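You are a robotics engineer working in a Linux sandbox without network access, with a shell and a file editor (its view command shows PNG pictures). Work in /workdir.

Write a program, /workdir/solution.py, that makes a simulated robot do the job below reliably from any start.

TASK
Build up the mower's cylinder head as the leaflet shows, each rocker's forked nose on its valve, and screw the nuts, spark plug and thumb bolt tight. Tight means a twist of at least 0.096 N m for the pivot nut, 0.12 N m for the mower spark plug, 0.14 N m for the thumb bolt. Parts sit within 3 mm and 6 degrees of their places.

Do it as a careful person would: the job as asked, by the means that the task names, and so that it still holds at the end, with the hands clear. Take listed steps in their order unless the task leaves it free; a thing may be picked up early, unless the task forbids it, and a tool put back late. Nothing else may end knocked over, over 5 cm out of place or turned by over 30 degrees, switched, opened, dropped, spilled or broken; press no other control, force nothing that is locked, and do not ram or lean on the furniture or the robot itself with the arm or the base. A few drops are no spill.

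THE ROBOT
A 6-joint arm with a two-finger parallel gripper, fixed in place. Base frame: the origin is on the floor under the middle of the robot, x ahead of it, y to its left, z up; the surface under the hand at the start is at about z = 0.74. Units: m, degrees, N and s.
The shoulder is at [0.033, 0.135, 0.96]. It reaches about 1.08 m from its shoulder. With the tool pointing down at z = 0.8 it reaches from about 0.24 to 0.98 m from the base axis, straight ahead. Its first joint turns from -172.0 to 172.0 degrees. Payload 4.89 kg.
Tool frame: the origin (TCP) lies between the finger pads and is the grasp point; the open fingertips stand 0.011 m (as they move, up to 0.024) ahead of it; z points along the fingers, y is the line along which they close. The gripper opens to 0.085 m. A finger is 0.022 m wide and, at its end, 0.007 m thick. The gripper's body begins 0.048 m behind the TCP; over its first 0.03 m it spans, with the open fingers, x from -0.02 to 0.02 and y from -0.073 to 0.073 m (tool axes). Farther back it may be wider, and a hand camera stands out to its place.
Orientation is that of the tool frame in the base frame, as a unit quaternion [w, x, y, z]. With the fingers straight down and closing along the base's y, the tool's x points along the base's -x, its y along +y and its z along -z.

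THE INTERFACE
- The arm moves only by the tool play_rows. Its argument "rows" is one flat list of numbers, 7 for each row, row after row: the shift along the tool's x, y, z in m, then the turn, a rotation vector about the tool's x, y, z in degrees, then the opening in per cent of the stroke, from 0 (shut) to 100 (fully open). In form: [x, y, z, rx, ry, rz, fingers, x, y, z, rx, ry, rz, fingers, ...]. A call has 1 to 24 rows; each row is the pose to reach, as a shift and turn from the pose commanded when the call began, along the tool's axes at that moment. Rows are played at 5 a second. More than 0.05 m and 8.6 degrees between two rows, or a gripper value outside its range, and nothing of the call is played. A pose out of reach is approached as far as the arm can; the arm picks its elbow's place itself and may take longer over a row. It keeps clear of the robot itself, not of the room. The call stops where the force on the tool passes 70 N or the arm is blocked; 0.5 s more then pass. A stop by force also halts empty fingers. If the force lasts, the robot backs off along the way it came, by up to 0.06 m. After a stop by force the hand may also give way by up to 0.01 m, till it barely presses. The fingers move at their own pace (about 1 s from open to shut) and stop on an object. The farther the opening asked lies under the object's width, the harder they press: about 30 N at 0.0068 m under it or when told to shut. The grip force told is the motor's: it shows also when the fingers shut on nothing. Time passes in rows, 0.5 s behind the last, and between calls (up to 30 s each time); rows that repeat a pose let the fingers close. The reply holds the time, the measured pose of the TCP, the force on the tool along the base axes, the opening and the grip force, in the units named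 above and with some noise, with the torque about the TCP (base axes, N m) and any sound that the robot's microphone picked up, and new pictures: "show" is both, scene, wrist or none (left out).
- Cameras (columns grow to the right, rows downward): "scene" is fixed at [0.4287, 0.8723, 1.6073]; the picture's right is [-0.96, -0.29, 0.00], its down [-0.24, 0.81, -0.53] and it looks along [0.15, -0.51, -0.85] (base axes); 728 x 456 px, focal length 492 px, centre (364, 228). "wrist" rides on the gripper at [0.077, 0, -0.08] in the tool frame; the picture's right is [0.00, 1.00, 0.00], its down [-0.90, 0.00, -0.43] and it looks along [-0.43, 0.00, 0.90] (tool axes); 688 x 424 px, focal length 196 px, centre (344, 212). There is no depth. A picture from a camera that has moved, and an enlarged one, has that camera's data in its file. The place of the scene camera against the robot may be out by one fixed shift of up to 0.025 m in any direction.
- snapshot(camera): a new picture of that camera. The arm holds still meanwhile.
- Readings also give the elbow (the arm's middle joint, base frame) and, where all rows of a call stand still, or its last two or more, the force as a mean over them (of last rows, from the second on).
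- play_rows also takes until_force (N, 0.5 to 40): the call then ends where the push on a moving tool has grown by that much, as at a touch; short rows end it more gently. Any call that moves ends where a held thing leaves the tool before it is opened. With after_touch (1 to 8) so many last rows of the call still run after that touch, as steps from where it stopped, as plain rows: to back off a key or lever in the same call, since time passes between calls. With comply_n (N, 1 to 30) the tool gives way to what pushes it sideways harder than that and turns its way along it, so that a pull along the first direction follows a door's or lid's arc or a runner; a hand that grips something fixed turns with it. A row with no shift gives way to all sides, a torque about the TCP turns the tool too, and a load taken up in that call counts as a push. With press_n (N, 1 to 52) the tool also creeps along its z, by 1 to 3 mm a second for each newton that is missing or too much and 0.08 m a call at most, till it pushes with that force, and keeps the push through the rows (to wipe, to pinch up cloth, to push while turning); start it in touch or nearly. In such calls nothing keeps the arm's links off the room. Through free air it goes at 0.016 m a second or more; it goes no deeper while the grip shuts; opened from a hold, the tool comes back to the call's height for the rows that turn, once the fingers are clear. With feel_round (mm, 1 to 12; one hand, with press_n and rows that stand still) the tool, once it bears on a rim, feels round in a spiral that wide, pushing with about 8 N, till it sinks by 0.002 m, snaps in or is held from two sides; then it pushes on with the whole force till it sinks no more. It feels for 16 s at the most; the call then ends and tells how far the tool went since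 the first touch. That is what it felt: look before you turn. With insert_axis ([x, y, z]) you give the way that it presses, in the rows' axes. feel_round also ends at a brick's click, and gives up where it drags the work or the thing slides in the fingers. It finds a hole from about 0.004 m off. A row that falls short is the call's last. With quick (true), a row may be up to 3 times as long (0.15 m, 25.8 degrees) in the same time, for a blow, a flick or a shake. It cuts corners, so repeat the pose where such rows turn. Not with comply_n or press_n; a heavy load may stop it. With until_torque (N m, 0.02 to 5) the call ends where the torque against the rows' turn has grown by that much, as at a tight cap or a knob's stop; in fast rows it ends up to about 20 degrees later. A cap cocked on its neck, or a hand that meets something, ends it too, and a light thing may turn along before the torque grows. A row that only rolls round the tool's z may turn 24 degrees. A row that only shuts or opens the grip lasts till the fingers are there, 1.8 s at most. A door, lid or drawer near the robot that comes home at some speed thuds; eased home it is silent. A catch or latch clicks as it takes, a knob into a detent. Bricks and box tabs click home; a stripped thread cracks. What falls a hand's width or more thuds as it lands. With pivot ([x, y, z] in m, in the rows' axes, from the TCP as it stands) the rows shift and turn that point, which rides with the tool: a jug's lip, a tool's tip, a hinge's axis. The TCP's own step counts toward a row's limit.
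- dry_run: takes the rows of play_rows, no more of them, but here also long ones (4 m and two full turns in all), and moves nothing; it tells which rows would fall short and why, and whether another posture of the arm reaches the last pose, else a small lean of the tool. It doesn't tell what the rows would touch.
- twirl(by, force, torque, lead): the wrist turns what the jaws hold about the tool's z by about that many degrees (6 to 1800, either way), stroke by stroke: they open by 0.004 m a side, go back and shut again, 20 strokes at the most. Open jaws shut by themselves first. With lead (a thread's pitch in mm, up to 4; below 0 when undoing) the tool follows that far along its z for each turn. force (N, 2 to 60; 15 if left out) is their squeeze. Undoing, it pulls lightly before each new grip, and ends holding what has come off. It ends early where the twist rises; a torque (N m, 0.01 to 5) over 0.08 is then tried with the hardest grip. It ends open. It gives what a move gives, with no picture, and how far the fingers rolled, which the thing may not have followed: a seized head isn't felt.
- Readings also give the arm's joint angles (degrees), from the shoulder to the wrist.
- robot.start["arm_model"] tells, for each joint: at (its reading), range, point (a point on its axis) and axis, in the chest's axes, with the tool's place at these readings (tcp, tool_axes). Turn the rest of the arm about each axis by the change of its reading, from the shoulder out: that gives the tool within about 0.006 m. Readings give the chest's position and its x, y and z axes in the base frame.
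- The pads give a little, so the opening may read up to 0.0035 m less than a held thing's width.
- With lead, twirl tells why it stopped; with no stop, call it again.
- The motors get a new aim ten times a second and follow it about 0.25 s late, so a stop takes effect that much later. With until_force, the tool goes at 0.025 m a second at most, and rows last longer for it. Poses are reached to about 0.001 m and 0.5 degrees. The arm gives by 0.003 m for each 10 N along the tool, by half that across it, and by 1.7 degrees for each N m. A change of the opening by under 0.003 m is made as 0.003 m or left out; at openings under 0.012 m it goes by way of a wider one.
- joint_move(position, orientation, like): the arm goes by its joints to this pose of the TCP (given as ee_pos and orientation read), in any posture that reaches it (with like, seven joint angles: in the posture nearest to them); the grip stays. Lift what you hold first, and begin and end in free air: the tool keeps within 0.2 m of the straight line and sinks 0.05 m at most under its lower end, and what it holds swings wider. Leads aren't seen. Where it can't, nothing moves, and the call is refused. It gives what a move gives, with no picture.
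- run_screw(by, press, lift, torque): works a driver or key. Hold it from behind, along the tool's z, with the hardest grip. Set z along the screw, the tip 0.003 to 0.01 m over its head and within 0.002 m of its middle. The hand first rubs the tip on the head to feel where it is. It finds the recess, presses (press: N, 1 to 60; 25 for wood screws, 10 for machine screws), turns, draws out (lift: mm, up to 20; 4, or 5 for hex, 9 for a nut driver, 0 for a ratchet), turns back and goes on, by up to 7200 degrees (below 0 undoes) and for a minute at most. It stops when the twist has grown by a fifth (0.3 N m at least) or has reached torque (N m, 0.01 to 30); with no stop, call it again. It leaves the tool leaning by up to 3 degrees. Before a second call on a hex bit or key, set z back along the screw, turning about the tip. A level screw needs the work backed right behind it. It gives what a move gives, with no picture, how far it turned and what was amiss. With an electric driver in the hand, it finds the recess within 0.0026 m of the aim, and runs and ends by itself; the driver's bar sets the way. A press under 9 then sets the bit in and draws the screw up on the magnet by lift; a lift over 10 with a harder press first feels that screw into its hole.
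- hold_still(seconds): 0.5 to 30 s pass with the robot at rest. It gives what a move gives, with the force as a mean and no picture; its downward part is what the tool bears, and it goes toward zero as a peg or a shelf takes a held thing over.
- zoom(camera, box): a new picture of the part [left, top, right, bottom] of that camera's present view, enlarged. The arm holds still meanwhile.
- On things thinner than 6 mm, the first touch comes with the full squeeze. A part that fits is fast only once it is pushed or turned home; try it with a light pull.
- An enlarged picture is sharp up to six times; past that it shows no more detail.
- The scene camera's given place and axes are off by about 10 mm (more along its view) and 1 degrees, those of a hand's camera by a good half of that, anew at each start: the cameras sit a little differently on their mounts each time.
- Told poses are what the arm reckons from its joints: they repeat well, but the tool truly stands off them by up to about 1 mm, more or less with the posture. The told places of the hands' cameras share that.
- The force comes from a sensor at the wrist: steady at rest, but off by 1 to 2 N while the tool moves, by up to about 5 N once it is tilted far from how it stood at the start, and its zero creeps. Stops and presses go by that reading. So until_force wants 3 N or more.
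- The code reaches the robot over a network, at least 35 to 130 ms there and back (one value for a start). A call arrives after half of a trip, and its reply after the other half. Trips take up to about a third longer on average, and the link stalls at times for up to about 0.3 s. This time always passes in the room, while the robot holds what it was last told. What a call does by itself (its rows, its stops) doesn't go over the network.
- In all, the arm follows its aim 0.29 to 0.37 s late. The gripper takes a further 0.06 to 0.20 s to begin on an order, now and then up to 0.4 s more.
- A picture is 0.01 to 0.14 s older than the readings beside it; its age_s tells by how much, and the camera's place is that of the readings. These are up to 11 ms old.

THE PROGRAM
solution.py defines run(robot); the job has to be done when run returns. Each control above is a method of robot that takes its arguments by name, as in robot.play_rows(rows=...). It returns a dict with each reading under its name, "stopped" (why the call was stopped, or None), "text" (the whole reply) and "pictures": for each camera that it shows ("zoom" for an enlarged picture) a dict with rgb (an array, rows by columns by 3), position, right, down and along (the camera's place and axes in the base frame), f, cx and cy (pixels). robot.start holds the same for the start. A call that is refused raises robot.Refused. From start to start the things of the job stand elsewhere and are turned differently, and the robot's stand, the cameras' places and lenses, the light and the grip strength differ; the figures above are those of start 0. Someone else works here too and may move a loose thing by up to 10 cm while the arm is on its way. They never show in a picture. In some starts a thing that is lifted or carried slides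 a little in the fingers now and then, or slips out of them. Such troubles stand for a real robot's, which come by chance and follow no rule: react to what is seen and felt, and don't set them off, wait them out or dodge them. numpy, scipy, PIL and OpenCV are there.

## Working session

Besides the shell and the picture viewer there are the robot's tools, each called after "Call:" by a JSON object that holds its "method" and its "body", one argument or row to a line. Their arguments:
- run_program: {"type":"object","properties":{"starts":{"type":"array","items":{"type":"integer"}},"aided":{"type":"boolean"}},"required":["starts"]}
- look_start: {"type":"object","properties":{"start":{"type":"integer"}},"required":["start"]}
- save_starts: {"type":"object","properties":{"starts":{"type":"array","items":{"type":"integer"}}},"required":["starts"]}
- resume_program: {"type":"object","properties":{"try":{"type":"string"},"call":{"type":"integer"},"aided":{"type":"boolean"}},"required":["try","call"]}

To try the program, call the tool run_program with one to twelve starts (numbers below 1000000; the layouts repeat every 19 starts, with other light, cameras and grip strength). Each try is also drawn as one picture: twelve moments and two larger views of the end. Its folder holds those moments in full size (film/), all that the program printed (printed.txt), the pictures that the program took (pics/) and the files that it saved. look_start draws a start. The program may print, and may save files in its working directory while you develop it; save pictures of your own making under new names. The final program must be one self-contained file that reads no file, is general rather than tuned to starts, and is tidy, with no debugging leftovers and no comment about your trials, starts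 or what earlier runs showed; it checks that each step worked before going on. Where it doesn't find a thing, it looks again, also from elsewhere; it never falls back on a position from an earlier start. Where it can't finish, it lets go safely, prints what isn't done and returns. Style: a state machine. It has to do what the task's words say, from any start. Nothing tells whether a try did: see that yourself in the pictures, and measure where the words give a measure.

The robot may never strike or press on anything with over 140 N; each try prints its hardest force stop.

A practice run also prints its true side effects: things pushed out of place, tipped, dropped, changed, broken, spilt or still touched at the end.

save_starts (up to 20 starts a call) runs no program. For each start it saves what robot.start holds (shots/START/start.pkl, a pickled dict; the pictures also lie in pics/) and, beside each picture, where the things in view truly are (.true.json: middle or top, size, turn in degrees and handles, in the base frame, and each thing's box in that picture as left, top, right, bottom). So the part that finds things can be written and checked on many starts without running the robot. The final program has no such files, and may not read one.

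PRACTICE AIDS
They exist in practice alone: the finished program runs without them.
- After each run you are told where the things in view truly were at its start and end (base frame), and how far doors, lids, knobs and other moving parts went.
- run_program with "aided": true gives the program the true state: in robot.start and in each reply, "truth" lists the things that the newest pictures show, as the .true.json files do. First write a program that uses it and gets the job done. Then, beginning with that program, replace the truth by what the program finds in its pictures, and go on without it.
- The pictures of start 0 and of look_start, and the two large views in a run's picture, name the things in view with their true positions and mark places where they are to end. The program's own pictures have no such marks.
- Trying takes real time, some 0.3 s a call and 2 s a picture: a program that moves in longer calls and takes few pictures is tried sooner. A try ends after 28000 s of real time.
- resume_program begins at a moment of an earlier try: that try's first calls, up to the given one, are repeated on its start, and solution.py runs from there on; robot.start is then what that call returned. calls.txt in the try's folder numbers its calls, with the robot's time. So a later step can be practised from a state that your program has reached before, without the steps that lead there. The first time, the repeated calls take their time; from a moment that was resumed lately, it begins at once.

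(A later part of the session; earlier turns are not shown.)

View /workdir/v/a.png

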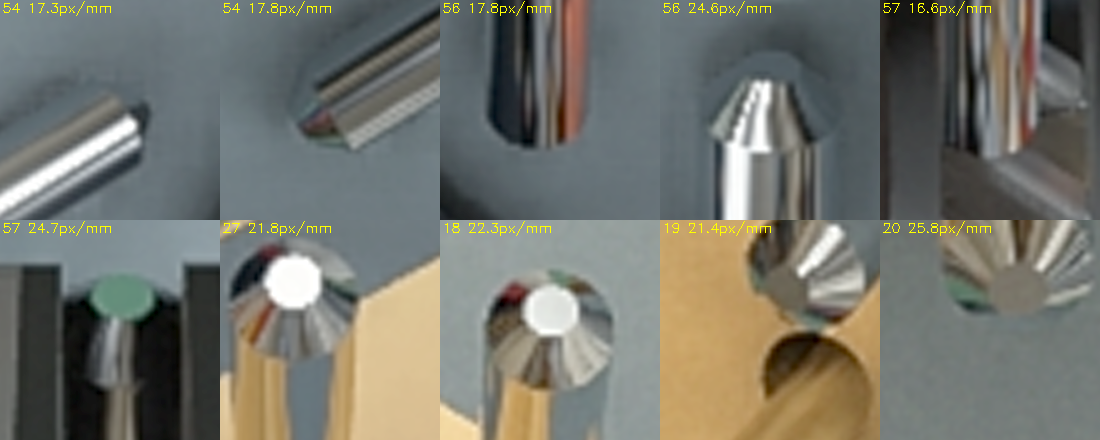

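```bash
cd /workdir; wc -l src/*.py dev/*.py
```

```text
   196 src/a_geom.py
    50 src/b_kin.py
   197 src/c_vision.py
   121 src/d_models.py
    96 src/d_parts.py
   150 src/e_find.py
   111 src/f_arm.py
   171 src/g_cell.py
   205 src/h_plan.py
   481 src/i_job.py
    46 dev/arm0.py
    44 dev/base.py
     8 dev/crop.py
    12 dev/data.py
    55 dev/debug.py
    14 dev/draw.py
    16 dev/e1.py
    22 dev/e2.py
    20 dev/e3.py
    30 dev/e4.py
     7 dev/ed.py
     5 dev/lib.py
    18 dev/m_fing.py
    20 dev/m_head.py
    18 dev/m_head2.py
    73 dev/m_parts.py
   188 dev/mock.py
    58 dev/pfit.py
    17 dev/show.py
    10 dev/t_board.py
    11 dev/t_cal.py
    17 dev/t_close.py
    11 dev/t_find.py
    17 dev/t_layouts.py
    13 dev/t_mock.py
     4 dev/t_mock0.py
    20 dev/t_plan.py
    94 dev/x1.py
    36 dev/x2.py
  2682 total
```

```bash
cd /workdir; cat src/a_geom.py src/b_kin.py src/c_vision.py
```

```text
import collections
import copy
import functools
import itertools

import cv2
import numpy as np
from scipy.optimize import least_squares
from scipy.spatial import ConvexHull
from scipy.spatial.transform import Rotation


# ---------------------------------------------------------------- poses (4 x 4, mm, degrees)

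def at(x=0.0, y=0.0, z=0.0):
    T = np.eye(4)
    T[:3, 3] = x, y, z
    return T


def turn(axis, degrees):
    i, j = {'x': (1, 2), 'y': (2, 0), 'z': (0, 1)}[axis]
    c, s = np.cos(np.radians(degrees)), np.sin(np.radians(degrees))
    T = np.eye(4)
    T[i, i], T[i, j], T[j, i], T[j, j] = c, -s, s, c
    return T


def from_vector(v):
    """The pose with shift v[:3] and rotation vector v[3:]."""
    T = at(*v[:3])
    T[:3, :3] = Rotation.from_rotvec(v[3:], degrees=True).as_matrix()
    return T


def to_vector(T):
    return np.r_[T[:3, 3], Rotation.from_matrix(T[:3, :3]).as_rotvec(degrees=True)]


def inverse(T):
    out = np.eye(4)
    out[:3, :3] = T[:3, :3].T
    out[:3, 3] = -T[:3, :3].T @ T[:3, 3]
    return out


def apply(T, points):
    return np.asarray(points, float) @ T[:3, :3].T + T[:3, 3]


def norm(v):
    return np.linalg.norm(v, axis=-1)


def unit(v):
    return v / (norm(v)[..., None] + 1e-12)


def angle(a, b):
    return np.degrees(np.arccos(np.clip(np.dot(unit(np.asarray(a, float)), unit(np.asarray(b, float))), -1, 1)))


def wrap(degrees, period=360.0):
    return (degrees + period / 2) % period - period / 2


def heading(v):
    return np.degrees(np.arctan2(v[1], v[0]))


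def placed(T, point):
    """T with its origin moved to point."""
    out = T.copy()
    out[:3, 3] = point
    return out


def tipping(a, b, across=None):
    """The least turn that takes direction a to direction b; between opposites it is about across."""
    axis = np.cross(a, b)
    if norm(axis) < 1e-9:
        axis = np.cross(a, np.roll(a, 1) + 0.1) if across is None else across
    return from_vector(np.r_[0, 0, 0, unit(axis) * angle(a, b)])


UP = np.array([0.0, 0.0, 1.0])
DOWNWARD = turn('y', 180)


# ---------------------------------------------------------------- solids made of convex pieces

class Piece:
    """A convex body.  The side edges of a round one show only as its outline."""

    def __init__(self, corners, is_round=False, drawn=True):
        self.corners = np.asarray(corners, float)
        self.is_round, self.drawn = is_round, drawn
        self.hull = ConvexHull(self.corners)
        _, first = np.unique(np.round(self.hull.equations, 4) + 0.0, axis=0, return_index=True)
        self.planes = self.hull.equations[first]

    def moved(self, T):
        return Piece(apply(T, self.corners), self.is_round, self.drawn)

    def edges(self):
        hull = self.hull
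        for i, (triangle, neighbours) in enumerate(zip(hull.simplices, hull.neighbors)):
            for k, j in enumerate(neighbours):
                n1, n2 = hull.equations[i, :3], hull.equations[j, :3]
                if i < j and n1 @ n2 < 0.9995:
                    a, b = self.corners[np.delete(triangle, k)]
                    yield a, b, n1, n2, self.is_round and n1 @ n2 > 0.9


def ring(radius, sides=24, x=0.0, y=0.0, phase=0.0):
    t = np.radians(phase + np.arange(sides) * 360 / sides)
    return np.c_[x + radius * np.cos(t), y + radius * np.sin(t)]


def prism(outline, z0, z1, **kind):
    return Piece([(x, y, z) for x, y in outline for z in (z0, z1)], **kind)


def box(x0, x1, y0, y1, z0, z1, **kind):
    return prism([(x0, y0), (x1, y0), (x1, y1), (x0, y1)], z0, z1, **kind)


def cylinder(radius, z0, z1, x=0.0, y=0.0, top=None, **kind):
    sides = 24 if radius > 4.5 else 16
    lower = [(*p, z0) for p in ring(radius, sides, x, y)]
    upper = [(*p, z1) for p in ring(top or radius, sides, x, y)]
    return Piece(lower + upper, is_round=True, **kind)


def hole(radius, z, x=0.0, y=0.0, facing=1):
    """The rim of a hole in a level face, as a mark."""
    return [(*p, z) for p in ring(radius, 20, x, y)], (0, 0, facing)


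class Shape:
    """Convex pieces and flat marks, with sample points along every edge that can show."""

    def __init__(self, pieces, marks=(), spacing=2.0):
        self.pieces = pieces
        self.planes = np.vstack([p.planes for p in pieces])
        self.first_plane = np.cumsum([0] + [len(p.planes) for p in pieces[:-1]])
        self.corners = np.vstack([p.corners for p in pieces])
        self.low, self.high = self.corners.min(0), self.corners.max(0)
        self.middle, self.radius = (self.low + self.high) / 2, norm(self.high - self.low) / 2
        if spacing:
            self.sample_edges(marks, spacing)

    def sample_edges(self, marks, spacing):
        edges = [e for p in self.pieces if p.drawn for e in p.edges()]
        for outline, normal in marks:
            outline, normal = np.array(outline, float), np.array(normal, float)
            edges += [(a, b, normal, normal, False) for a, b in zip(outline, np.roll(outline, 1, 0))]
        rows = []
        for a, b, n1, n2, smooth in edges:
            length = norm(b - a)
            n = int(np.clip(round(length / spacing), 1, 30))
            rows += [np.r_[a + (b - a) * (k + 0.5) / n, (b - a) / length, n1, n2, smooth] for k in range(n)]
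        rows = np.array(rows)
        p, n1, n2 = rows[:, :3], rows[:, 6:9], rows[:, 9:12]
        across = 0.15 * unit(n1 - n2)
        seam = np.minimum(self.distance(p + across), self.distance(p - across)) < -0.02
        concave = self.distance(p + 0.15 * (n1 + n2)) < -0.02
        rows = rows[(~seam | concave) & (self.distance(p) > -0.05)]
        self.points, self.tangents = rows[:, :3], rows[:, 3:6]
        self.normals, self.smooth = (rows[:, 6:9], rows[:, 9:12]), rows[:, 12] > 0

    def distance(self, points):
        """A lower bound of the distance from each point to the solid; below zero inside."""
        height = points @ self.planes[:, :3].T + self.planes[:, 3]
        return np.maximum.reduceat(height, self.first_plane, axis=1).min(1)

    def hides(self, points, eye, grown=0.0):
        """Whether the solid, grown by a margin, lies between each point and the eye."""
        way = eye - points
        near = norm(np.cross(self.middle - eye, unit(way))) < self.radius + 2 * abs(grown)
        start = points[near] + 0.4 * unit(way[near])
        height = (start @ self.planes[:, :3].T + self.planes[:, 3] - grown).astype(np.float32)
        rate = (way[near] @ self.planes[:, :3].T).astype(np.float32)
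        rate[rate == 0] = 1e-9
        t = -height / rate
        enter = np.maximum.reduceat(np.where(rate < 0, t, 0), self.first_plane, axis=1)
        leave = np.minimum.reduceat(np.where(rate > 0, t, 1), self.first_plane, axis=1)
        near[near] = (np.maximum(enter, 0) < np.minimum(leave, 1)).any(1)
        return near

    def showing(self, eye):
        """Indices of the edge samples that show from eye."""
        way = eye - self.points
        front1, front2 = [(way * n).sum(1) > 0 for n in self.normals]
        index = np.flatnonzero(np.where(self.smooth, front1 != front2, front1 | front2))
        return index[~self.hides(self.points[index], eye, -0.03)]


# ---------------------------------------------------------------- the arm's kinematics

class Kinematics:
    """Closed-form kinematics for the posture that the arm starts in (base frame)."""

    def __init__(self, start):
        model, used = start['arm_model'], [0, 1, 3, 4, 5, 6]
        points = 1000 * (np.array(model['point'])[used] + start['chest position'])
        tcp = 1000 * (np.array(model['tcp']) + start['chest position'])
        axes = np.array(model['axis'])[used]
        side = axes[1]
        flat = points - np.outer((points - points[0]) @ side, side)
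        self.limits = np.array(model['range'])[used]
        self.origin = np.r_[points[0, :2], points[1, 2]]
        self.upper, self.fore = norm(flat[2] - flat[1]), norm(flat[3] - flat[2])
        self.offset = (points[4] - points[0]) @ side
        self.wrist = abs((points[5] - points[4]) @ axes[4])
        self.hand = (tcp - points[4]) @ axes[5]

    def frames(self, q):
        """The frames at the elbow, at the two wrist joints and at the TCP."""
        shoulder = at(*self.origin) @ turn('z', q[0]) @ turn('y', q[1])
        elbow = shoulder @ at(z=self.upper) @ turn('y', q[2])
        wrist1 = elbow @ at(z=self.fore) @ turn('y', -q[3])
        wrist2 = wrist1 @ at(self.wrist, self.offset) @ turn('x', 90 - q[4]) @ DOWNWARD
        return elbow, wrist1, wrist2, wrist2 @ turn('z', q[5]) @ at(z=self.hand)

    def joints(self, T, margin=3.0):
        """The joint angles for a tool pose, or None where it is out of reach."""
        z = T[:3, 2]
        w = T[:3, 3] - self.hand * z - self.origin
        if norm(w[:2]) < self.offset + 60:
            return None
        q1 = np.radians(heading(w)) - np.arcsin(self.offset / norm(w[:2]))
        ahead, side = np.array([np.cos(q1), np.sin(q1), 0]), np.array([-np.sin(q1), np.cos(q1), 0])
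        link = unit(np.cross(z, side))
        v = w - self.wrist * link
        r, h = v @ ahead, v[2]
        bend = (r * r + h * h - self.upper ** 2 - self.fore ** 2) / (2 * self.upper * self.fore)
        if abs(bend) > 1 or abs(z @ side) > 0.96:
            return None
        q3 = np.arccos(bend)
        q2 = np.arctan2(r, h) - np.arctan2(self.fore * np.sin(q3), self.upper + self.fore * bend)
        q4 = q2 + q3 - np.arctan2(-link[2], link @ ahead)
        q6 = np.arctan2(T[:3, 1] @ link, -T[:3, 0] @ link)
        q = np.degrees([q1, q2, q3, q4, np.arccos(z @ side), q6])
        room = margin * np.array([1, 1, 3, 1, 1, 1])
        return q if np.all(q > self.limits[:, 0] + room) and np.all(q < self.limits[:, 1] - room) else None


# ---------------------------------------------------------------- pictures and edge fitting

def camera_pose(picture):
    T = at(*(1000 * np.array(picture['position'])))
    T[:3, :3] = Rotation.from_matrix(np.array([picture[k] for k in ('right', 'down', 'along')]).T).as_matrix()
    return T


def gradients(rgb):
    """The softened picture, its gradient tensor with its brightness, and the level of its grain."""
    soft = cv2.GaussianBlur(rgb, (0, 0), 0.9)
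    gx, gy = [cv2.Sobel(soft, cv2.CV_32F, *order) / 8 for order in ((1, 0), (0, 1))]
    tensor = np.dstack([(gx * gx).mean(2), (gx * gy).mean(2), (gy * gy).mean(2)])
    grain = float(np.sqrt(np.percentile(tensor[::3, ::3, 0] + tensor[::3, ::3, 2], 40)))
    return soft, np.dstack([cv2.GaussianBlur(tensor, (0, 0), 0.6), soft.mean(2)]), grain


class View:
    """A picture, its camera's pose in the working frame, and the solids that hide parts of it."""

    def __init__(self, picture, pose, screens=()):
        self.rgb, self.pose, self.screens = np.asarray(picture['rgb']), pose, list(screens)
        self.f, self.centre = picture['f'], np.array([picture['cx'], picture['cy']]) - 0.5
        self.size = np.array(self.rgb.shape[1::-1])
        self.soft, self.slopes, self.grain = gradients(self.rgb.astype(np.float32))

    @property
    def eye(self):
        return self.pose[:3, 3]

    def without(self, shape):
        """The same view with one solid no longer hiding anything."""
        view = copy.copy(self)
        view.screens = [screen for screen in self.screens if screen[0] is not shape]
        return view

    def seen_from(self, T):
        """The same view with T as the origin of its frame."""
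        view = copy.copy(self)
        view.pose = inverse(T) @ self.pose
        view.screens = [(shape, inverse(T) @ pose, margin) for shape, pose, margin in self.screens]
        return view

    def project(self, points):
        p = apply(inverse(self.pose), points)
        return self.f * p[..., :2] / np.maximum(p[..., 2:], 1.0) + self.centre

    def ray(self, pixel):
        return unit(self.pose[:3, :3] @ np.r_[(pixel - self.centre) / self.f, 1])

    def within(self, pixels, border=3):
        return np.all((pixels > border) & (pixels < self.size - 1 - border), axis=-1)

    def sample(self, image, pixels):
        pixels = np.asarray(pixels, np.float32)
        grid = pixels if pixels.ndim == 3 else pixels[None]
        values = cv2.remap(image, grid[..., 0], grid[..., 1], cv2.INTER_LINEAR, borderMode=cv2.BORDER_REPLICATE)
        return values if pixels.ndim == 3 else values[0]

    def unhidden(self, points):
        clear = self.within(self.project(points))
        for shape, T, margin in self.screens:
            if clear.any():
                local = inverse(T)
                clear[clear] = ~shape.hides(apply(local, points[clear]), apply(local, self.eye), margin)
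        return clear

    def showing(self, shape, T):
        index = shape.showing(apply(inverse(T), self.eye))
        return index[self.unhidden(apply(T, shape.points[index]))]

    def nearest_edges(self, pixels, normals, spread):
        """For each pixel, the offset along its normal to the likeliest edge, and the trust in it."""
        steps = np.arange(-np.ceil(2.2 * spread) - 1, np.ceil(2.2 * spread) + 2)
        s = self.sample(self.slopes, pixels[:, None] + steps[:, None] * normals[:, None])
        nx, ny = normals[:, :1], normals[:, 1:]
        energy = np.sqrt(np.maximum((s[..., 0] - s[..., 2]) * (nx * nx - ny * ny) + 4 * s[..., 1] * nx * ny, 0))
        before, here, after = energy[:, :-2], energy[:, 1:-1], energy[:, 2:]
        offset = steps[1:-1] + 0.5 * (before - after) / np.minimum(before - 2 * here + after, -1e-6)
        faint = 2.0 * self.grain + 0.012 * s[:, 1:-1, 3] + 0.2
        trust = here ** 2 / (here ** 2 + faint ** 2) * ((here >= before) & (here > after))
        trust *= np.exp(-0.5 * np.minimum((offset / spread) ** 2, 50))
        best = np.arange(len(pixels)), trust.argmax(1)
        return np.clip(offset[best], steps[0], steps[-1]), trust[best]


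def edge_equations(shape, T, view, index, reach):
    """Offsets to the picture's edges, with their slopes against the solid's pose."""
    world = apply(T, shape.points[index])
    to_camera = inverse(view.pose)
    p, t = apply(to_camera, world), shape.tangents[index] @ (to_camera @ T)[:3, :3].T
    flat = p[:, :2] / p[:, 2:]
    along = t[:, :2] - flat * t[:, 2:]
    normals = unit(np.c_[-along[:, 1], along[:, 0]])
    spread = max(1.2, reach * view.f / np.median(p[:, 2]))
    offset, trust = view.nearest_edges(view.f * flat + view.centre, normals, spread)
    slope = view.f / p[:, 2:] * np.c_[normals, -(normals * flat).sum(1)] @ to_camera[:3, :3]
    slope = np.c_[slope, np.radians(np.cross(world - apply(T, shape.middle), slope))]
    return offset, trust, np.minimum(norm(along) * 1.5, 1), slope, np.full(len(index), spread)


def fit(shape, guess, views, leeway, reach=2.0):
    """Move a solid until its edges lie on the pictures' edges.

    leeway is the expected error of the guess (3 shifts, 3 turns), reach the distance in mm at
    which edges are first sought.  Returns the share of the edges that was found, and the pose.
    """
    stiffness, pivot = 1 / np.array(leeway, float) ** 2, at(*apply(guess, shape.middle))
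    x, T, score = np.zeros(6), guess, 0.0
    for k, now in enumerate([reach * 0.62 ** k for k in range(20) if reach * 0.62 ** k > 0.13] + [0.0] * 3):
        if k % 3 == 0:
            seen = [(v, v.showing(shape, T)) for v in views]
        parts = [edge_equations(shape, T, v, index, now) for v, index in seen if len(index) > 8]
        if not parts:
            return 0.0, guess
        offset, trust, weight, slope, spread = map(np.concatenate, zip(*parts))
        score, step = float(trust @ weight / (weight.sum() + 3)), np.zeros(6)
        for _ in range(3):
            w = trust * weight / (spread ** 2 + 4 * (offset - slope @ step) ** 2)
            step = np.linalg.solve(slope.T * w @ slope + np.diag(stiffness), slope.T @ (w * offset) - stiffness * x)
        x += step
        T = pivot @ from_vector(x) @ inverse(pivot) @ guess
    return score, T


class EdgeField:
    """A coarse map of the edge directions about a point, to try many poses of a solid against."""

    def __init__(self, view, shape, point, cell, span):
        self.view, self.shape = view, shape
        per_mm = view.f / max(apply(inverse(view.pose), point)[2], 20)
        self.scale = min(1.0, 1 / (cell * per_mm))
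        small = cv2.resize(view.rgb.astype(np.float32), None, fx=self.scale, fy=self.scale, interpolation=cv2.INTER_AREA)
        _, slopes, grain = gradients(small)
        xx, xy, yy, light = np.moveaxis(slopes, -1, 0)
        doubled = xx - yy + 2j * xy
        steps = int(np.ceil(span * per_mm * self.scale))
        self.border = 2 * steps + 2
        self.field = np.pad(doubled / (abs(doubled) + (grain + 0.03 * light + 0.5) ** 2), self.border)
        self.shifts = np.array(list(itertools.product(range(-steps, steps + 1), repeat=2)))
        self.shifts = self.shifts[norm(self.shifts) <= steps + 0.5]
        self.margin = steps + 1

    def match(self, T, screened):
        """How well the solid matches when shifted at best, and the ray through its middle then."""
        view, shape = self.view, self.shape
        index = view.showing(shape, T) if screened else []
        if len(index) < 20:
            index = shape.showing(apply(inverse(T), view.eye))
        index = index[::1 + len(index) // 300]
        pixels = view.project(apply(T, shape.points[index]))
        along = (view.project(apply(T, shape.points[index] + shape.tangents[index])) - pixels) @ (1, 1j)
        cells = np.round((pixels + 0.5) * self.scale - 0.5).astype(int) + self.border
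        cells = np.clip(cells, self.margin, np.array(self.field.shape[::-1]) - 1 - self.margin)
        stride = (1, self.field.shape[1])
        weights = abs(along) / (abs(along).max() + 1e-9)
        values = self.field.ravel()[(self.shifts @ stride)[:, None] + cells @ stride]
        scores = (values @ (-weights * np.exp(-2j * np.angle(along))).astype(np.complex64)).real / weights.sum() ** 0.8
        best = scores.argmax()
        return scores[best], view.ray(view.project(apply(T, shape.middle)) + self.shifts[best] / self.scale)


def search(shape, guesses, views, span, leeway, tries=5, hold=(0.001, 0.001, 0.02)):
    """The best of many rough poses, each shifted by up to span and the likeliest fitted.

    hold tells how strongly the shift is held back along each axis.
    """
    cell = float(np.clip(shape.radius / 30, 0.55, 2.0))
    fields = [EdgeField(v, shape, apply(guesses[0], shape.middle), cell, span) for v in views]
    ranked, hold = [], np.diag(hold)
    for T in guesses:
        scores, rays = zip(*[field.match(T, span < 12 and len(guesses) < 25) for field in fields])
        across = [np.eye(3) - np.outer(ray, ray) for ray in rays]
        middle = apply(T, shape.middle)
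        moved = np.linalg.solve(sum(across) + hold, sum(A @ v.eye for A, v in zip(across, views)) + hold @ middle)
        miss = max(norm(A @ (moved - v.eye)) for A, v in zip(across, views))
        ranked.append((sum(scores) * (1 - 0.05 * max(0, miss / cell - 1.5)), at(*(moved - middle)) @ T))
    ranked.sort(key=lambda entry: -entry[0])
    return max((fit(shape, T, views, leeway, min(2.2 * cell, span)) for _, T in ranked[:tries]), key=lambda result: result[0])


def calibrate(views, heads, expected):
    """The error of the camera's mount and the head's pose that agree best with the head as each view saw it."""
    points = HEAD.points[::25]
    seen = [v.project(apply(T, points)) for v, T in zip(views, heads)]

    def misses(x):
        H, out = expected @ from_vector(x[6:]), [x * (0.1, 0.1, 0.1, 1, 1, 1, 0.01, 0.01, 2, 10, 10, 0.1)]
        for v, pixels in zip(views, seen):
            p = apply(inverse(v.pose @ from_vector(x[:6])) @ H, points)
            out.append((p[:, :2] - (pixels - v.centre) / v.f * p[:, 2:]).ravel())
        return np.concatenate(out)

    result = least_squares(misses, np.zeros(12))
    return np.sqrt(np.mean(result.fun[12:] ** 2)), from_vector(result.x[:6]), expected @ from_vector(result.x[6:])
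```

```bash
cd /workdir; cat src/d_models.py src/d_parts.py src/e_find.py
```

```text
# ---------------------------------------------------------------- the bench, the parts and the hand
# Board frame: z = 0 on the board, x along it towards the rack, y away from the robot.
# Head frame: the same axes, with the origin under the threaded post.

SIDES = (-1, 1)
TABLE_Z, BOARD_HEIGHT = -12.0, 752.0
HEAD_ON_BOARD = at(-20.5, 35)
RACK_Z, RACK_Y = 30.0, -90.0
ROD_HOLES, PLUG_HOLE = (165.0, 210.0), 265.0
DECK_Z, RIM_Z, STUD_SEAT_Z, STUD_TOP_Z, DOWEL_TOP_Z = 78.0, 84.0, 106.0, 127.0, 96.0


def head_shape():
    pieces = [box(-63.6, 121.6, -59.6, 59.6, 75.5, DECK_Z), box(-63.6, 121.6, -59.6, 59.6, 13, 75.5, drawn=False),
              box(-78.2, 135.4, -74.4, 74.4, 0, 13.1), cylinder(8, DECK_Z, 100)]
    marks = [hole(5.3, 100), hole(8.45, DECK_Z, 88)]
    for s in SIDES:
        pieces += [box(-49.55, 49.55, s * 45.55, s * 40.2, DECK_Z, 83.7),
                   box(s * 49.55, s * 44.2, -40.2, 40.2, DECK_Z, 83.7),
                   cylinder(8, DECK_Z, 83.7, 0, s * 53), cylinder(2, 83.7, 94, 0, s * 53),
                   prism(ring(6.66, 6, s * 26, -3, 30), DECK_Z, 105.9), cylinder(4.04, 105.9, 126, s * 26, -3),
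                   cylinder(9, DECK_Z, 100.7, s * 26, 24, drawn=False), cylinder(10.5, 100.7, 103.9, s * 26, 24),
                   cylinder(3.1, 103.9, 108.45, s * 26, 24)]
        marks.append(hole(4.97, DECK_Z, s * 26, -24))
    return Shape(pieces, marks, 2.5)


def board_shape():
    pieces = [box(-369.3, 369.3, -134.5, 134.5, TABLE_Z, 0), box(147.3, 344.7, -110, -70, 0, RACK_Z)]
    pieces += [box(-325, -175, 35 + s * 35.1, 35 + s * 42.9, 0, 8.8) for s in SIDES]
    return Shape(pieces, [hole(4, RACK_Z, x, RACK_Y) for x in (*ROD_HOLES, 325)], 4.0)


def gasket_shape():
    pieces = []
    for s in SIDES:
        pieces += [box(-50, 50, s * 46, s * 39, 0, 2), box(s * 50, s * 43, -39, 39, 0, 2),
                   cylinder(7.9, 0, 2, 0, s * 53)]
    return Shape(pieces, [hole(2.9, z, 0, s * 53, facing) for s in SIDES for z, facing in ((2, 1), (0, -1))], 2.5)


def rod_shape():
    return Shape([cylinder(1.2, 0, 2, top=3), cylinder(3, 2, 86), cylinder(3, 86, 88, top=1.2)], spacing=2.5)


def rocker_shape():
    nose = [(s * x, y) for s in SIDES for x, y in ((6.63, 4), (6.63, 30.7), (4.55, 32.8))]
    tail = [(s * x, y) for s in SIDES for x, y in ((7, -5), (4.3, -23.3), (2.2, -25.4))]
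    pieces = [cylinder(8.6, 0, 10.15), prism(nose, 3.7, 9.6), prism(tail, 3.7, 9.6), cylinder(3.1, 9.6, 12.6, 0, -21)]
    pieces += [box(s * 4.45, s * 6.45, 23, 31, 0, 3.7) for s in SIDES]
    return Shape(pieces, [hole(5.45, 10.15), hole(5.45, 0, facing=-1)], 1.5)


def nut_shape():
    return Shape([prism(ring(9.62, 6, phase=30), -6.33, 6.33)], [hole(4.6, 6.33), hole(4.6, -6.33, facing=-1)], 1.2)


def plug_shape():
    return Shape([cylinder(6.8, -12, 0), cylinder(9.5, 0, 8.2), prism(ring(12.1, 6, phase=30), 8.2, 19.15),
                  cylinder(6.1, 19.15, 36), cylinder(6.1, 36, 52.2, drawn=False), cylinder(3.04, 52.2, 60)],
                 spacing=1.5)


def cover_shape():
    pieces = [box(-49.7, 49.7, -45.7, 45.7, 0, 50.7), box(-35.4, 35.4, -21.1, 21.1, 50.7, 63.5)]
    pieces += [cylinder(8, 0, 4.4, 0, s * 53) for s in SIDES]
    stripes = [([(-39.9, s * 31.1, 52.5), (39.9, s * 31.1, 52.5), (39.9, s * 34.9, 52.5), (-39.9, s * 34.9, 52.5)], UP)
               for s in SIDES]
    return Shape(pieces, [hole(3.6, 63.5)] + [hole(3.3, 4.4, 0, s * 53) for s in SIDES] + stripes, 3.0)


def bolt_shape():
    knob = Piece([(*p, z) for r, z in ((13.5, 63.6), (15.05, 65.1), (15.05, 74.3), (13.5, 75.8))
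                  for p in ring(r, 8, phase=22.5)])
    return Shape([cylinder(2, 0, 1, top=2.9), cylinder(2.9, 1, 58.6), cylinder(8.1, 58.6, 63.6), knob])


HEAD, BOARD = head_shape(), board_shape()
FIXTURES = Shape(BOARD.pieces[1:], spacing=0)
TABLE = Shape([box(-900, 900, -260, 600, -90, TABLE_Z)], spacing=0)
NEIGHBOURS = Shape([Piece([(x, y, z) for x in (-420, 460) for y, z in ((176, -12), (362, 256), (460, 256), (460, -12))]),
                    box(-600, -412, 60, 300, TABLE_Z, 50), box(412, 600, 60, 400, TABLE_Z, 70)], spacing=0)
STAND = Shape([cylinder(190, 0, 1060, 30)], spacing=0)

FULL_OPENING = 85.3


def fingertip(opening):
    """How far the fingertips stand ahead of the TCP."""
    return np.sqrt(57.5 ** 2 - (opening / 2 - 5.7) ** 2) - 33.5


def surface_points(piece, spacing):
    points = []
    for a, b, c in piece.corners[piece.hull.simplices]:
        n = int(np.ceil(2 * max(norm(a - b), norm(b - c), norm(c - a)) / spacing))
        u, v = np.array([(i, j) for i in range(n + 1) for j in range(n + 1 - i)]).T / n
        points.append(a + np.outer(u, b - a) + np.outer(v, c - a))
    points = np.vstack(points)
    _, first = np.unique(np.floor(points / spacing), axis=0, return_index=True)
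    return np.vstack([piece.corners, points[first]])


@functools.lru_cache(None)
def hand_shape(opening):
    """The gripper at an opening: a solid for what it hides, and padded points for what it may touch."""
    tip, half = fingertip(opening), opening / 2
    fine, coarse = [], [cylinder(40, -150, -78), box(-30, 30, -42, 42, -90, -62), box(-68, -30, -24, 24, -135, -70)]
    for s in SIDES:
        def link(width, outline):
            return Piece([(x, s * y, z) for x in (-width, width) for y, z in outline])
        fine += [box(-11, 11, s * half, s * (half + 6.6), tip - 37.5, tip),
                 link(8, [(half + 6, tip - 5), (half + 12, tip - 8), (half + 31, tip - 48), (half + 2, tip - 48)])]
        coarse += [link(19.5, [(half + 2, tip - 42), (half + 12, tip - 39), (20, -82), (7, -82)]),
                   link(14, [(half + 20, tip - 46), (half + 31, tip - 48), (62 + half / 4, -62 - half / 2), (30, -90)])]
    camera = [box(66, 100, -16, 16, -114, -72), box(30, 75, -8, 8, -122, -95)]
    near = np.vstack([surface_points(p, 3.5) for p in fine])
    far = np.vstack([surface_points(p, 9.0) for p in coarse + camera])
    return Shape(fine + coarse[:2] + coarse[3:], spacing=0), np.vstack([near, far]), np.r_[0 * near[:, 0], 2.5 + 0 * far[:, 0]]


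# ---------------------------------------------------------------- the kinds of parts

def spins(step, whole=360):
    return [turn('z', yaw) for yaw in np.arange(0, whole, step)]


def both_ways_up(turns, middle):
    return turns + [T @ at(z=2 * middle) @ turn('x', 180) for T in turns]


def slanted(degrees, yaw=0):
    """A direction so many degrees off a part's axis."""
    return (turn('z', yaw) @ turn('y', degrees))[:3, 2]


class Pinch:
    """A place to take a part: the point between the pads, the line they close along, the width there.

    depths tells how far the fingertips may reach past the point, the best first, and slides how
    far off the middle of the pads the point may lie.
    """

    def __init__(self, point, closing, width, depths, penalty=0.0, slides=(4,)):
        self.point, self.closing = np.array(point, float), np.array(closing, float)
        self.width, self.depths, self.penalty = width, depths, penalty
        self.slides = [0] + [s * slide for slide in slides for s in SIDES]


def all_round(z, step, widths, depths, penalty=0.0, slides=(4,)):
    """Pinches across a part's axis; with two widths, every other one is across corners."""
    return [Pinch((0, 0, z), turn('z', yaw)[:3, 0], widths[k % len(widths)], depths, penalty + 1.5 * (k % len(widths)), slides)
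            for k, yaw in enumerate(np.arange(0, 180, step))]


class Kind:
    """What the program knows about one sort of part."""

    def __init__(self, name, shape, colour, spread, spot, rests, pinches, turns, entry, caught, play,
                 anchor=None, is_round=False, righting=(), thread=None):
        self.name, self.shape = name, shape
        self.colour, self.spread = np.array(colour), np.array(spread)   # green, warm and light, against the board's
        self.spot, self.anchor = spot, shape.middle if anchor is None else np.array(anchor, float)
        self.rests = rests          # directions that may point up, each with the turn after which it looks the same
        self.pinches = pinches
        self.turns = turns          # the turns that leave it as good on its seat
        self.entry = entry          # the height over its seat where it may first touch
        self.caught = caught        # the height under which its seat guides it
        self.play = play            # the step between tries at finding the seat
        self.is_round = is_round
        self.righting = righting    # directions to set it down by, their slack, and the steps then left to stand right
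        self.thread = thread


Thread = collections.namedtuple('Thread', 'lead torque ride grip')
X, Y = np.eye(3)[:2]
STEEL = (-0.04, 0.09)

GASKET = Kind(
    'gasket', gasket_shape(), (0.46, -0.11, 0), (0.11, 0.15, 1), 30, [(UP, 180)],
    [Pinch((s * 46.5, y, 1), X, 7, (3, 1.8), y == 0) for s in SIDES for y in (-21, 0, 21)]
    + [Pinch((x, s * 42.5, 1), Y, 7, (3, 1.8), 1) for s in SIDES for x in (-24, 24)],
    both_ways_up(spins(180), 1), 12, 3, 0.9)
ROD = Kind(
    'push rod', rod_shape(), (*STEEL, 0), (0.035, 0.06, 1), 5, [(UP, 1)] + [(slanted(a), 180) for a in (90, 80)],
    [pinch for z in (79, 9) for pinch in all_round(z, 30, [6], (9, 4, 1.5), 0, (4, 9.2))],
    both_ways_up(spins(15), 44), 57, 30, 2.0, is_round=True)
ROCKER = Kind(
    'rocker', rocker_shape(), (0.24, 1.1, 0), (0.08, 0.35, 1), 7,
    [(slanted(a, 90), 360) for a in (0, 180, 20, -20, 160, 200)] + [(X, 360), (-X, 360)],
    [Pinch((0, 0, 5.1), X, 17.9, (3.6, 2)), Pinch((0, 3.7, 6.6), Y, 58.3, (3.5, 2, 0.5), 4)],
    [np.eye(4)], 21, 3, 0.9, righting=[(UP, 28, 0), (X, 10, 1), (-X, 10, 1)])
NUT = Kind(
    'nut', nut_shape(), (*STEEL, -0.7), (0.035, 0.06, 0.6), 6, [(UP, 60), (X, 180)],
    all_round(0, 30, [16.8, 19.2], (1.6, 3.5)) + [Pinch((0, 0, 0), UP, 12.7, (5, 1, -4.5), 1)],
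    both_ways_up(spins(15), 0), 11, 10.8, 0.7, righting=[(UP, 28, 0), (-UP, 28, 0)], thread=Thread(1.25, 0.18, 8.5, -1.6))
PLUG = Kind(
    'spark plug', plug_shape(), (-0.02, 0.17, 0.65), (0.04, 0.08, 0.4), 6, [(UP, 60), (slanted(95), 360), (slanted(85), 360)],
    all_round(13.7, 30, [21, 24.2], (4.5, 7, 2)) + all_round(42, 30, [12.2], (8, 4), 3),
    spins(15), 12, 13.5, 0.9, anchor=(0, 0, 34), thread=Thread(1.25, 0.22, 10.5, 9.2))
COVER = Kind(
    'cover', cover_shape(), (*STEEL, -0.7), (0.035, 0.06, 0.6), 30, [(UP, 180)],
    [Pinch((0, 0, 57.5), Y, 42.2, (3.5,)), Pinch((0, 0, 57.5), X, 70.8, (3.5,), 2)],
    spins(180), 10, 3, 0.9, anchor=(0, 0, 50))
BOLT = Kind(
    'thumb bolt', bolt_shape(), (-0.04, 1.7, -0.1), (0.15, 0.45, 1), 8,
    [(slanted(a), 360) for a in (80, 91, 69, 102)] + [(slanted(80, 22.5), 360), (UP, 45)],
    all_round(69.7, 22.5, [27.8, 30], (5, 8, 2.5)),
    spins(15), 58, 10, 1.2, anchor=(0, 0, 68), thread=Thread(1.0, 0.25, 7.0, 64.7))

STEPS = [(GASKET, at(z=RIM_Z)), *[(ROD, at(s * 26, -24, 21.7)) for s in SIDES],
         *[(ROCKER, at(s * 26, -3, 106)) for s in SIDES], *[(NUT, at(s * 26, -3, 122.5)) for s in SIDES],
         (PLUG, at(88, 0, DECK_Z)), (COVER, at(z=86)), (BOLT, at(z=91.4))]
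STORED = [(GASKET, at(-250, 35, 9)), (PLUG, at(265, RACK_Y, RACK_Z)),
          *[(ROD, at(x, RACK_Y, 3) @ turn('x', -3)) for x in ROD_HOLES]]


# ---------------------------------------------------------------- finding things in pictures

def tints(rgb):
    """How green, how warm and how light each pixel is."""
    r, g, b = np.moveaxis(np.log(rgb + 10.0), -1, 0)
    return np.stack([g - (r + b) / 2, r - b, (r + g + b) / 3], -1).astype(np.float32)


def guess_board(view):
    """The board's pose in the base frame, from the colours of a view laid flat on its level."""
    cell, half = 6.0, 200
    axis = (np.arange(2 * half) - half) * cell
    ground = np.stack([*np.meshgrid(axis, axis), np.full((2 * half, 2 * half), BOARD_HEIGHT)], -1)
    pixels = view.project(ground)
    colours = view.sample(tints(view.soft), pixels)
    seen = view.unhidden(ground.reshape(-1, 3)).reshape(ground.shape[:2])
    green = (np.clip((colours[..., 0] - 0.1) / 0.08, -1, 1) * (colours[..., 1] < 0.2) - (colours[..., 1] >= 0.2)) * seen
    wood = np.clip((colours[..., 1] - 0.3) / 0.3, 0, 1) * seen
    near = np.stack(np.meshgrid(axis[half - 80:half + 81], axis[half - 80:half + 81]), -1)
    best = (-np.inf, None)
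    for yaw in range(0, 360, 3):
        x, y = np.abs(np.moveaxis(near @ turn('z', yaw)[:2, :2], -1, 0))
        rack = np.all(np.abs(near @ turn('z', yaw)[:2, :2] - (246, RACK_Y)) < (105, 30), -1)
        board = (x < 370) & (y < 135)
        rim = (x < 410) & (y < 175) & ~board
        score = cv2.filter2D(green.astype(np.float32), -1, np.float32(rim / rim.sum() - board / board.sum()))
        score += cv2.filter2D(wood.astype(np.float32), -1, np.float32(rack / rack.sum()))
        score[ground[..., :2] @ turn('z', yaw)[:2, 1] < 250] = -np.inf
        spot = np.unravel_index(score.argmax(), score.shape)
        if score[spot] > best[0]:
            best = score[spot], at(*ground[spot]) @ turn('z', yaw)
    return best


def novelty(view, earlier):
    """How surely each pixel differs from an earlier picture taken from the same place, or else from its surroundings."""
    if earlier is None:
        before = tints(cv2.medianBlur(view.rgb, 25))
    else:
        pixels = np.float32([(0.2, 0.3), (0.8, 0.3), (0.8, 0.8), (0.2, 0.8)] * view.size)
        ground = [view.eye - view.eye[2] / ray[2] * ray for ray in map(view.ray, pixels)]
        warp = cv2.getPerspectiveTransform(np.float32(earlier.project(ground)), pixels)
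        before = cv2.warpPerspective(tints(earlier.soft), warp, view.rgb.shape[1::-1], borderMode=cv2.BORDER_REPLICATE)
    now, near = tints(view.soft), np.ones((3, 3))
    now -= np.median(now - before, (0, 1))
    excess = np.maximum(0, np.maximum(now - cv2.dilate(before, near), cv2.erode(before, near) - now))
    return np.float32(1 - np.exp(-((excess / (0.06, 0.1, 0.3)) ** 2).sum(-1)))


class Survey:
    """Views of the whole bench, laid on its surface to tell where each kind's colour stands out."""

    CELL = 2.5

    def __init__(self, views, earlier, board, head):
        self.views, self.earlier, self.board = views, earlier, board
        x, y = np.meshgrid(np.arange(-480, 480, self.CELL), np.arange(-215, 200, self.CELL))
        self.ground = apply(board.pose, np.stack([x, y, np.full_like(x, TABLE_Z)], -1))
        for thing, index in ((board, 0), (board, 1), (head, 2), (head, 0)):
            corners = thing.shape.pieces[index].corners
            local = apply(inverse(thing.pose), self.ground)[..., :2]
            under = np.all((local > corners[:, :2].min(0)) & (local < corners[:, :2].max(0)), -1)
            self.ground[under, 2] = apply(thing.pose, corners)[:, 2].max()
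        bare = (np.abs(x) < 360) & (np.abs(y) < 125) & (self.ground[..., 2] < 5)
        self.seen = [v.unhidden((self.ground + 9 * UP).reshape(-1, 3)).reshape(x.shape) for v in views]
        self.tints = [tints(v.soft) for v in views]
        on_board = [v.sample(t, v.project(self.ground))[seen & bare] for v, t, seen in zip(views, self.tints, self.seen)]
        usual = np.median(np.vstack(on_board), 0)
        for t, colours in zip(self.tints, on_board):
            t -= np.r_[usual[:2], np.median(colours[:, 2]) if len(colours) > 500 else usual[2]].astype(np.float32)

    def leads(self, kind):
        """The points where a part of this kind may lie, the likeliest first, each with its promise."""
        points = self.ground + (kind.anchor[2] if kind is COVER else 8) * UP
        total, count = 0.0, 0.3
        for v, t, seen in zip(self.views, self.tints, self.seen):
            like = np.exp(-0.5 * (((t - kind.colour) / kind.spread) ** 2).sum(-1)).astype(np.float32)
            total, count = total + seen * v.sample(like, v.project(points)), count + seen
        size = kind.spot / self.CELL
        promise = cv2.GaussianBlur(total / count, (0, 0), size * (1.5 if kind is GASKET else 1))
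        if kind.spot < 20:
            promise -= cv2.GaussianBlur(total / count, (0, 0), 2.5 * size)
        peaks = (promise == cv2.dilate(promise, np.ones((int(4 * size),) * 2))) & (promise > 0.008)
        promise = promise * np.where(self.ground[..., 2] > 5, 0.4, 1)
        order = np.argsort(-promise[peaks])
        return list(zip(promise[peaks][order], points[peaks][order]))

    def rod_leads(self):
        """The poses in which a rod may lie, the likeliest first.  It mirrors what is round it and has no colour to go by."""
        points, total, count = self.ground + 3 * UP, 0.0, 0.3
        for v, earlier, seen in zip(self.views, self.earlier or itertools.repeat(None), self.seen):
            if earlier is None:
                seen = seen & (points[..., 2] < 5)
            else:
                seen = seen & earlier.unhidden(points.reshape(-1, 3)).reshape(seen.shape)
            total, count = total + seen * v.sample(novelty(v, earlier), v.project(points)), count + seen
        near, yaws = np.stack(np.meshgrid(*[np.arange(-30, 31) * self.CELL] * 2), -1), range(0, 180, 4)
        matches = []
        for yaw in yaws:
            along, across = np.abs(np.moveaxis(near @ turn('z', yaw)[:2, :2], -1, 0))
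            strip = np.exp(-0.5 * (across / 2) ** 2)
            rod, beyond, beside = strip * (along < 44), strip * (abs(along - 60) < 12), (abs(across - 10) < 3) * (along < 44)
            kernel = rod / rod.sum() - 0.8 * beyond / beyond.sum() - beside / beside.sum()
            matches.append(cv2.filter2D(np.float32(total / count), -1, np.float32(kernel)))
        promise, best = np.max(matches, 0), np.argmax(matches, 0)
        peaks = (promise == cv2.dilate(promise, np.ones((15, 15)))) & (promise > 0.17)
        return [(p, placed(self.board.pose, point) @ turn('z', yaws[k]) @ turn('y', 90) @ at(z=-44))
                for p, point, k in sorted(zip(promise[peaks], points[peaks], best[peaks]), key=lambda lead: -lead[0])]

    def finds(self, kind, taken):
        """What may be parts of a kind, apart from the things already known: score, pose and the views of each."""
        for promise, lead in (self.rod_leads()[:4] if kind is ROD else self.leads(kind)[:24]):
            point = apply(lead, kind.shape.middle) if kind is ROD else lead
            views = self.showing(point)
            if views and not any(t.distances(point[None])[0] < 4 for t in taken):
                if kind is ROD:
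                    score, T = recognise_rod(lead, views)
                    note('rod lead', promise, point, score)
                    yield (score > 0.25) * (0.2 + promise), T, views
                else:
                    yield *recognise(kind, point, views, kind.spot + 4), views

    def showing(self, point):
        """The two views that show a point best."""
        views = [v for v in self.views if v.unhidden(point[None] + 5 * UP)[0]]
        return sorted(views, key=lambda v: np.abs(v.project(point) / v.size - 0.5).max())[:2]


def attitudes(kind, thorough=False):
    """The ways a part of this kind may lie."""
    rests = kind.rests
    if thorough:
        rests = [(slanted(np.degrees(np.arccos(1 - (2 * k + 1) / 90)), 137.5 * k), 360) for k in range(90)]
    step = float(np.clip(400 / kind.shape.radius, 6, 15)) * (1.3 if thorough else 1)
    return [spin @ tipping(up, UP) for up, period in rests for spin in spins(step, period)]


def recognise(kind, anchor, views, span, thorough=False):
    """The score and the pose of a part whose anchor is near a point."""
    guesses = [placed(R, anchor - R[:3, :3] @ kind.anchor) for R in attitudes(kind, thorough)]
    return search(kind.shape, guesses, views, span, (4, 4, 4, 10, 10, 10), 12 if thorough else 6)


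def recognise_rod(guess, views):
    """The score and the pose of a rod; any long edge looks like one, so it is sought close to the guess alone."""
    middle = at(*apply(guess, ROD.shape.middle))
    guesses = [middle @ turn('z', yaw) @ inverse(middle) @ guess for yaw in range(-6, 7, 2)]
    return search(ROD.shape, guesses, views, 5, (1, 1, 1, 1, 1, 3), hold=(0.001, 0.001, 0.1))
```

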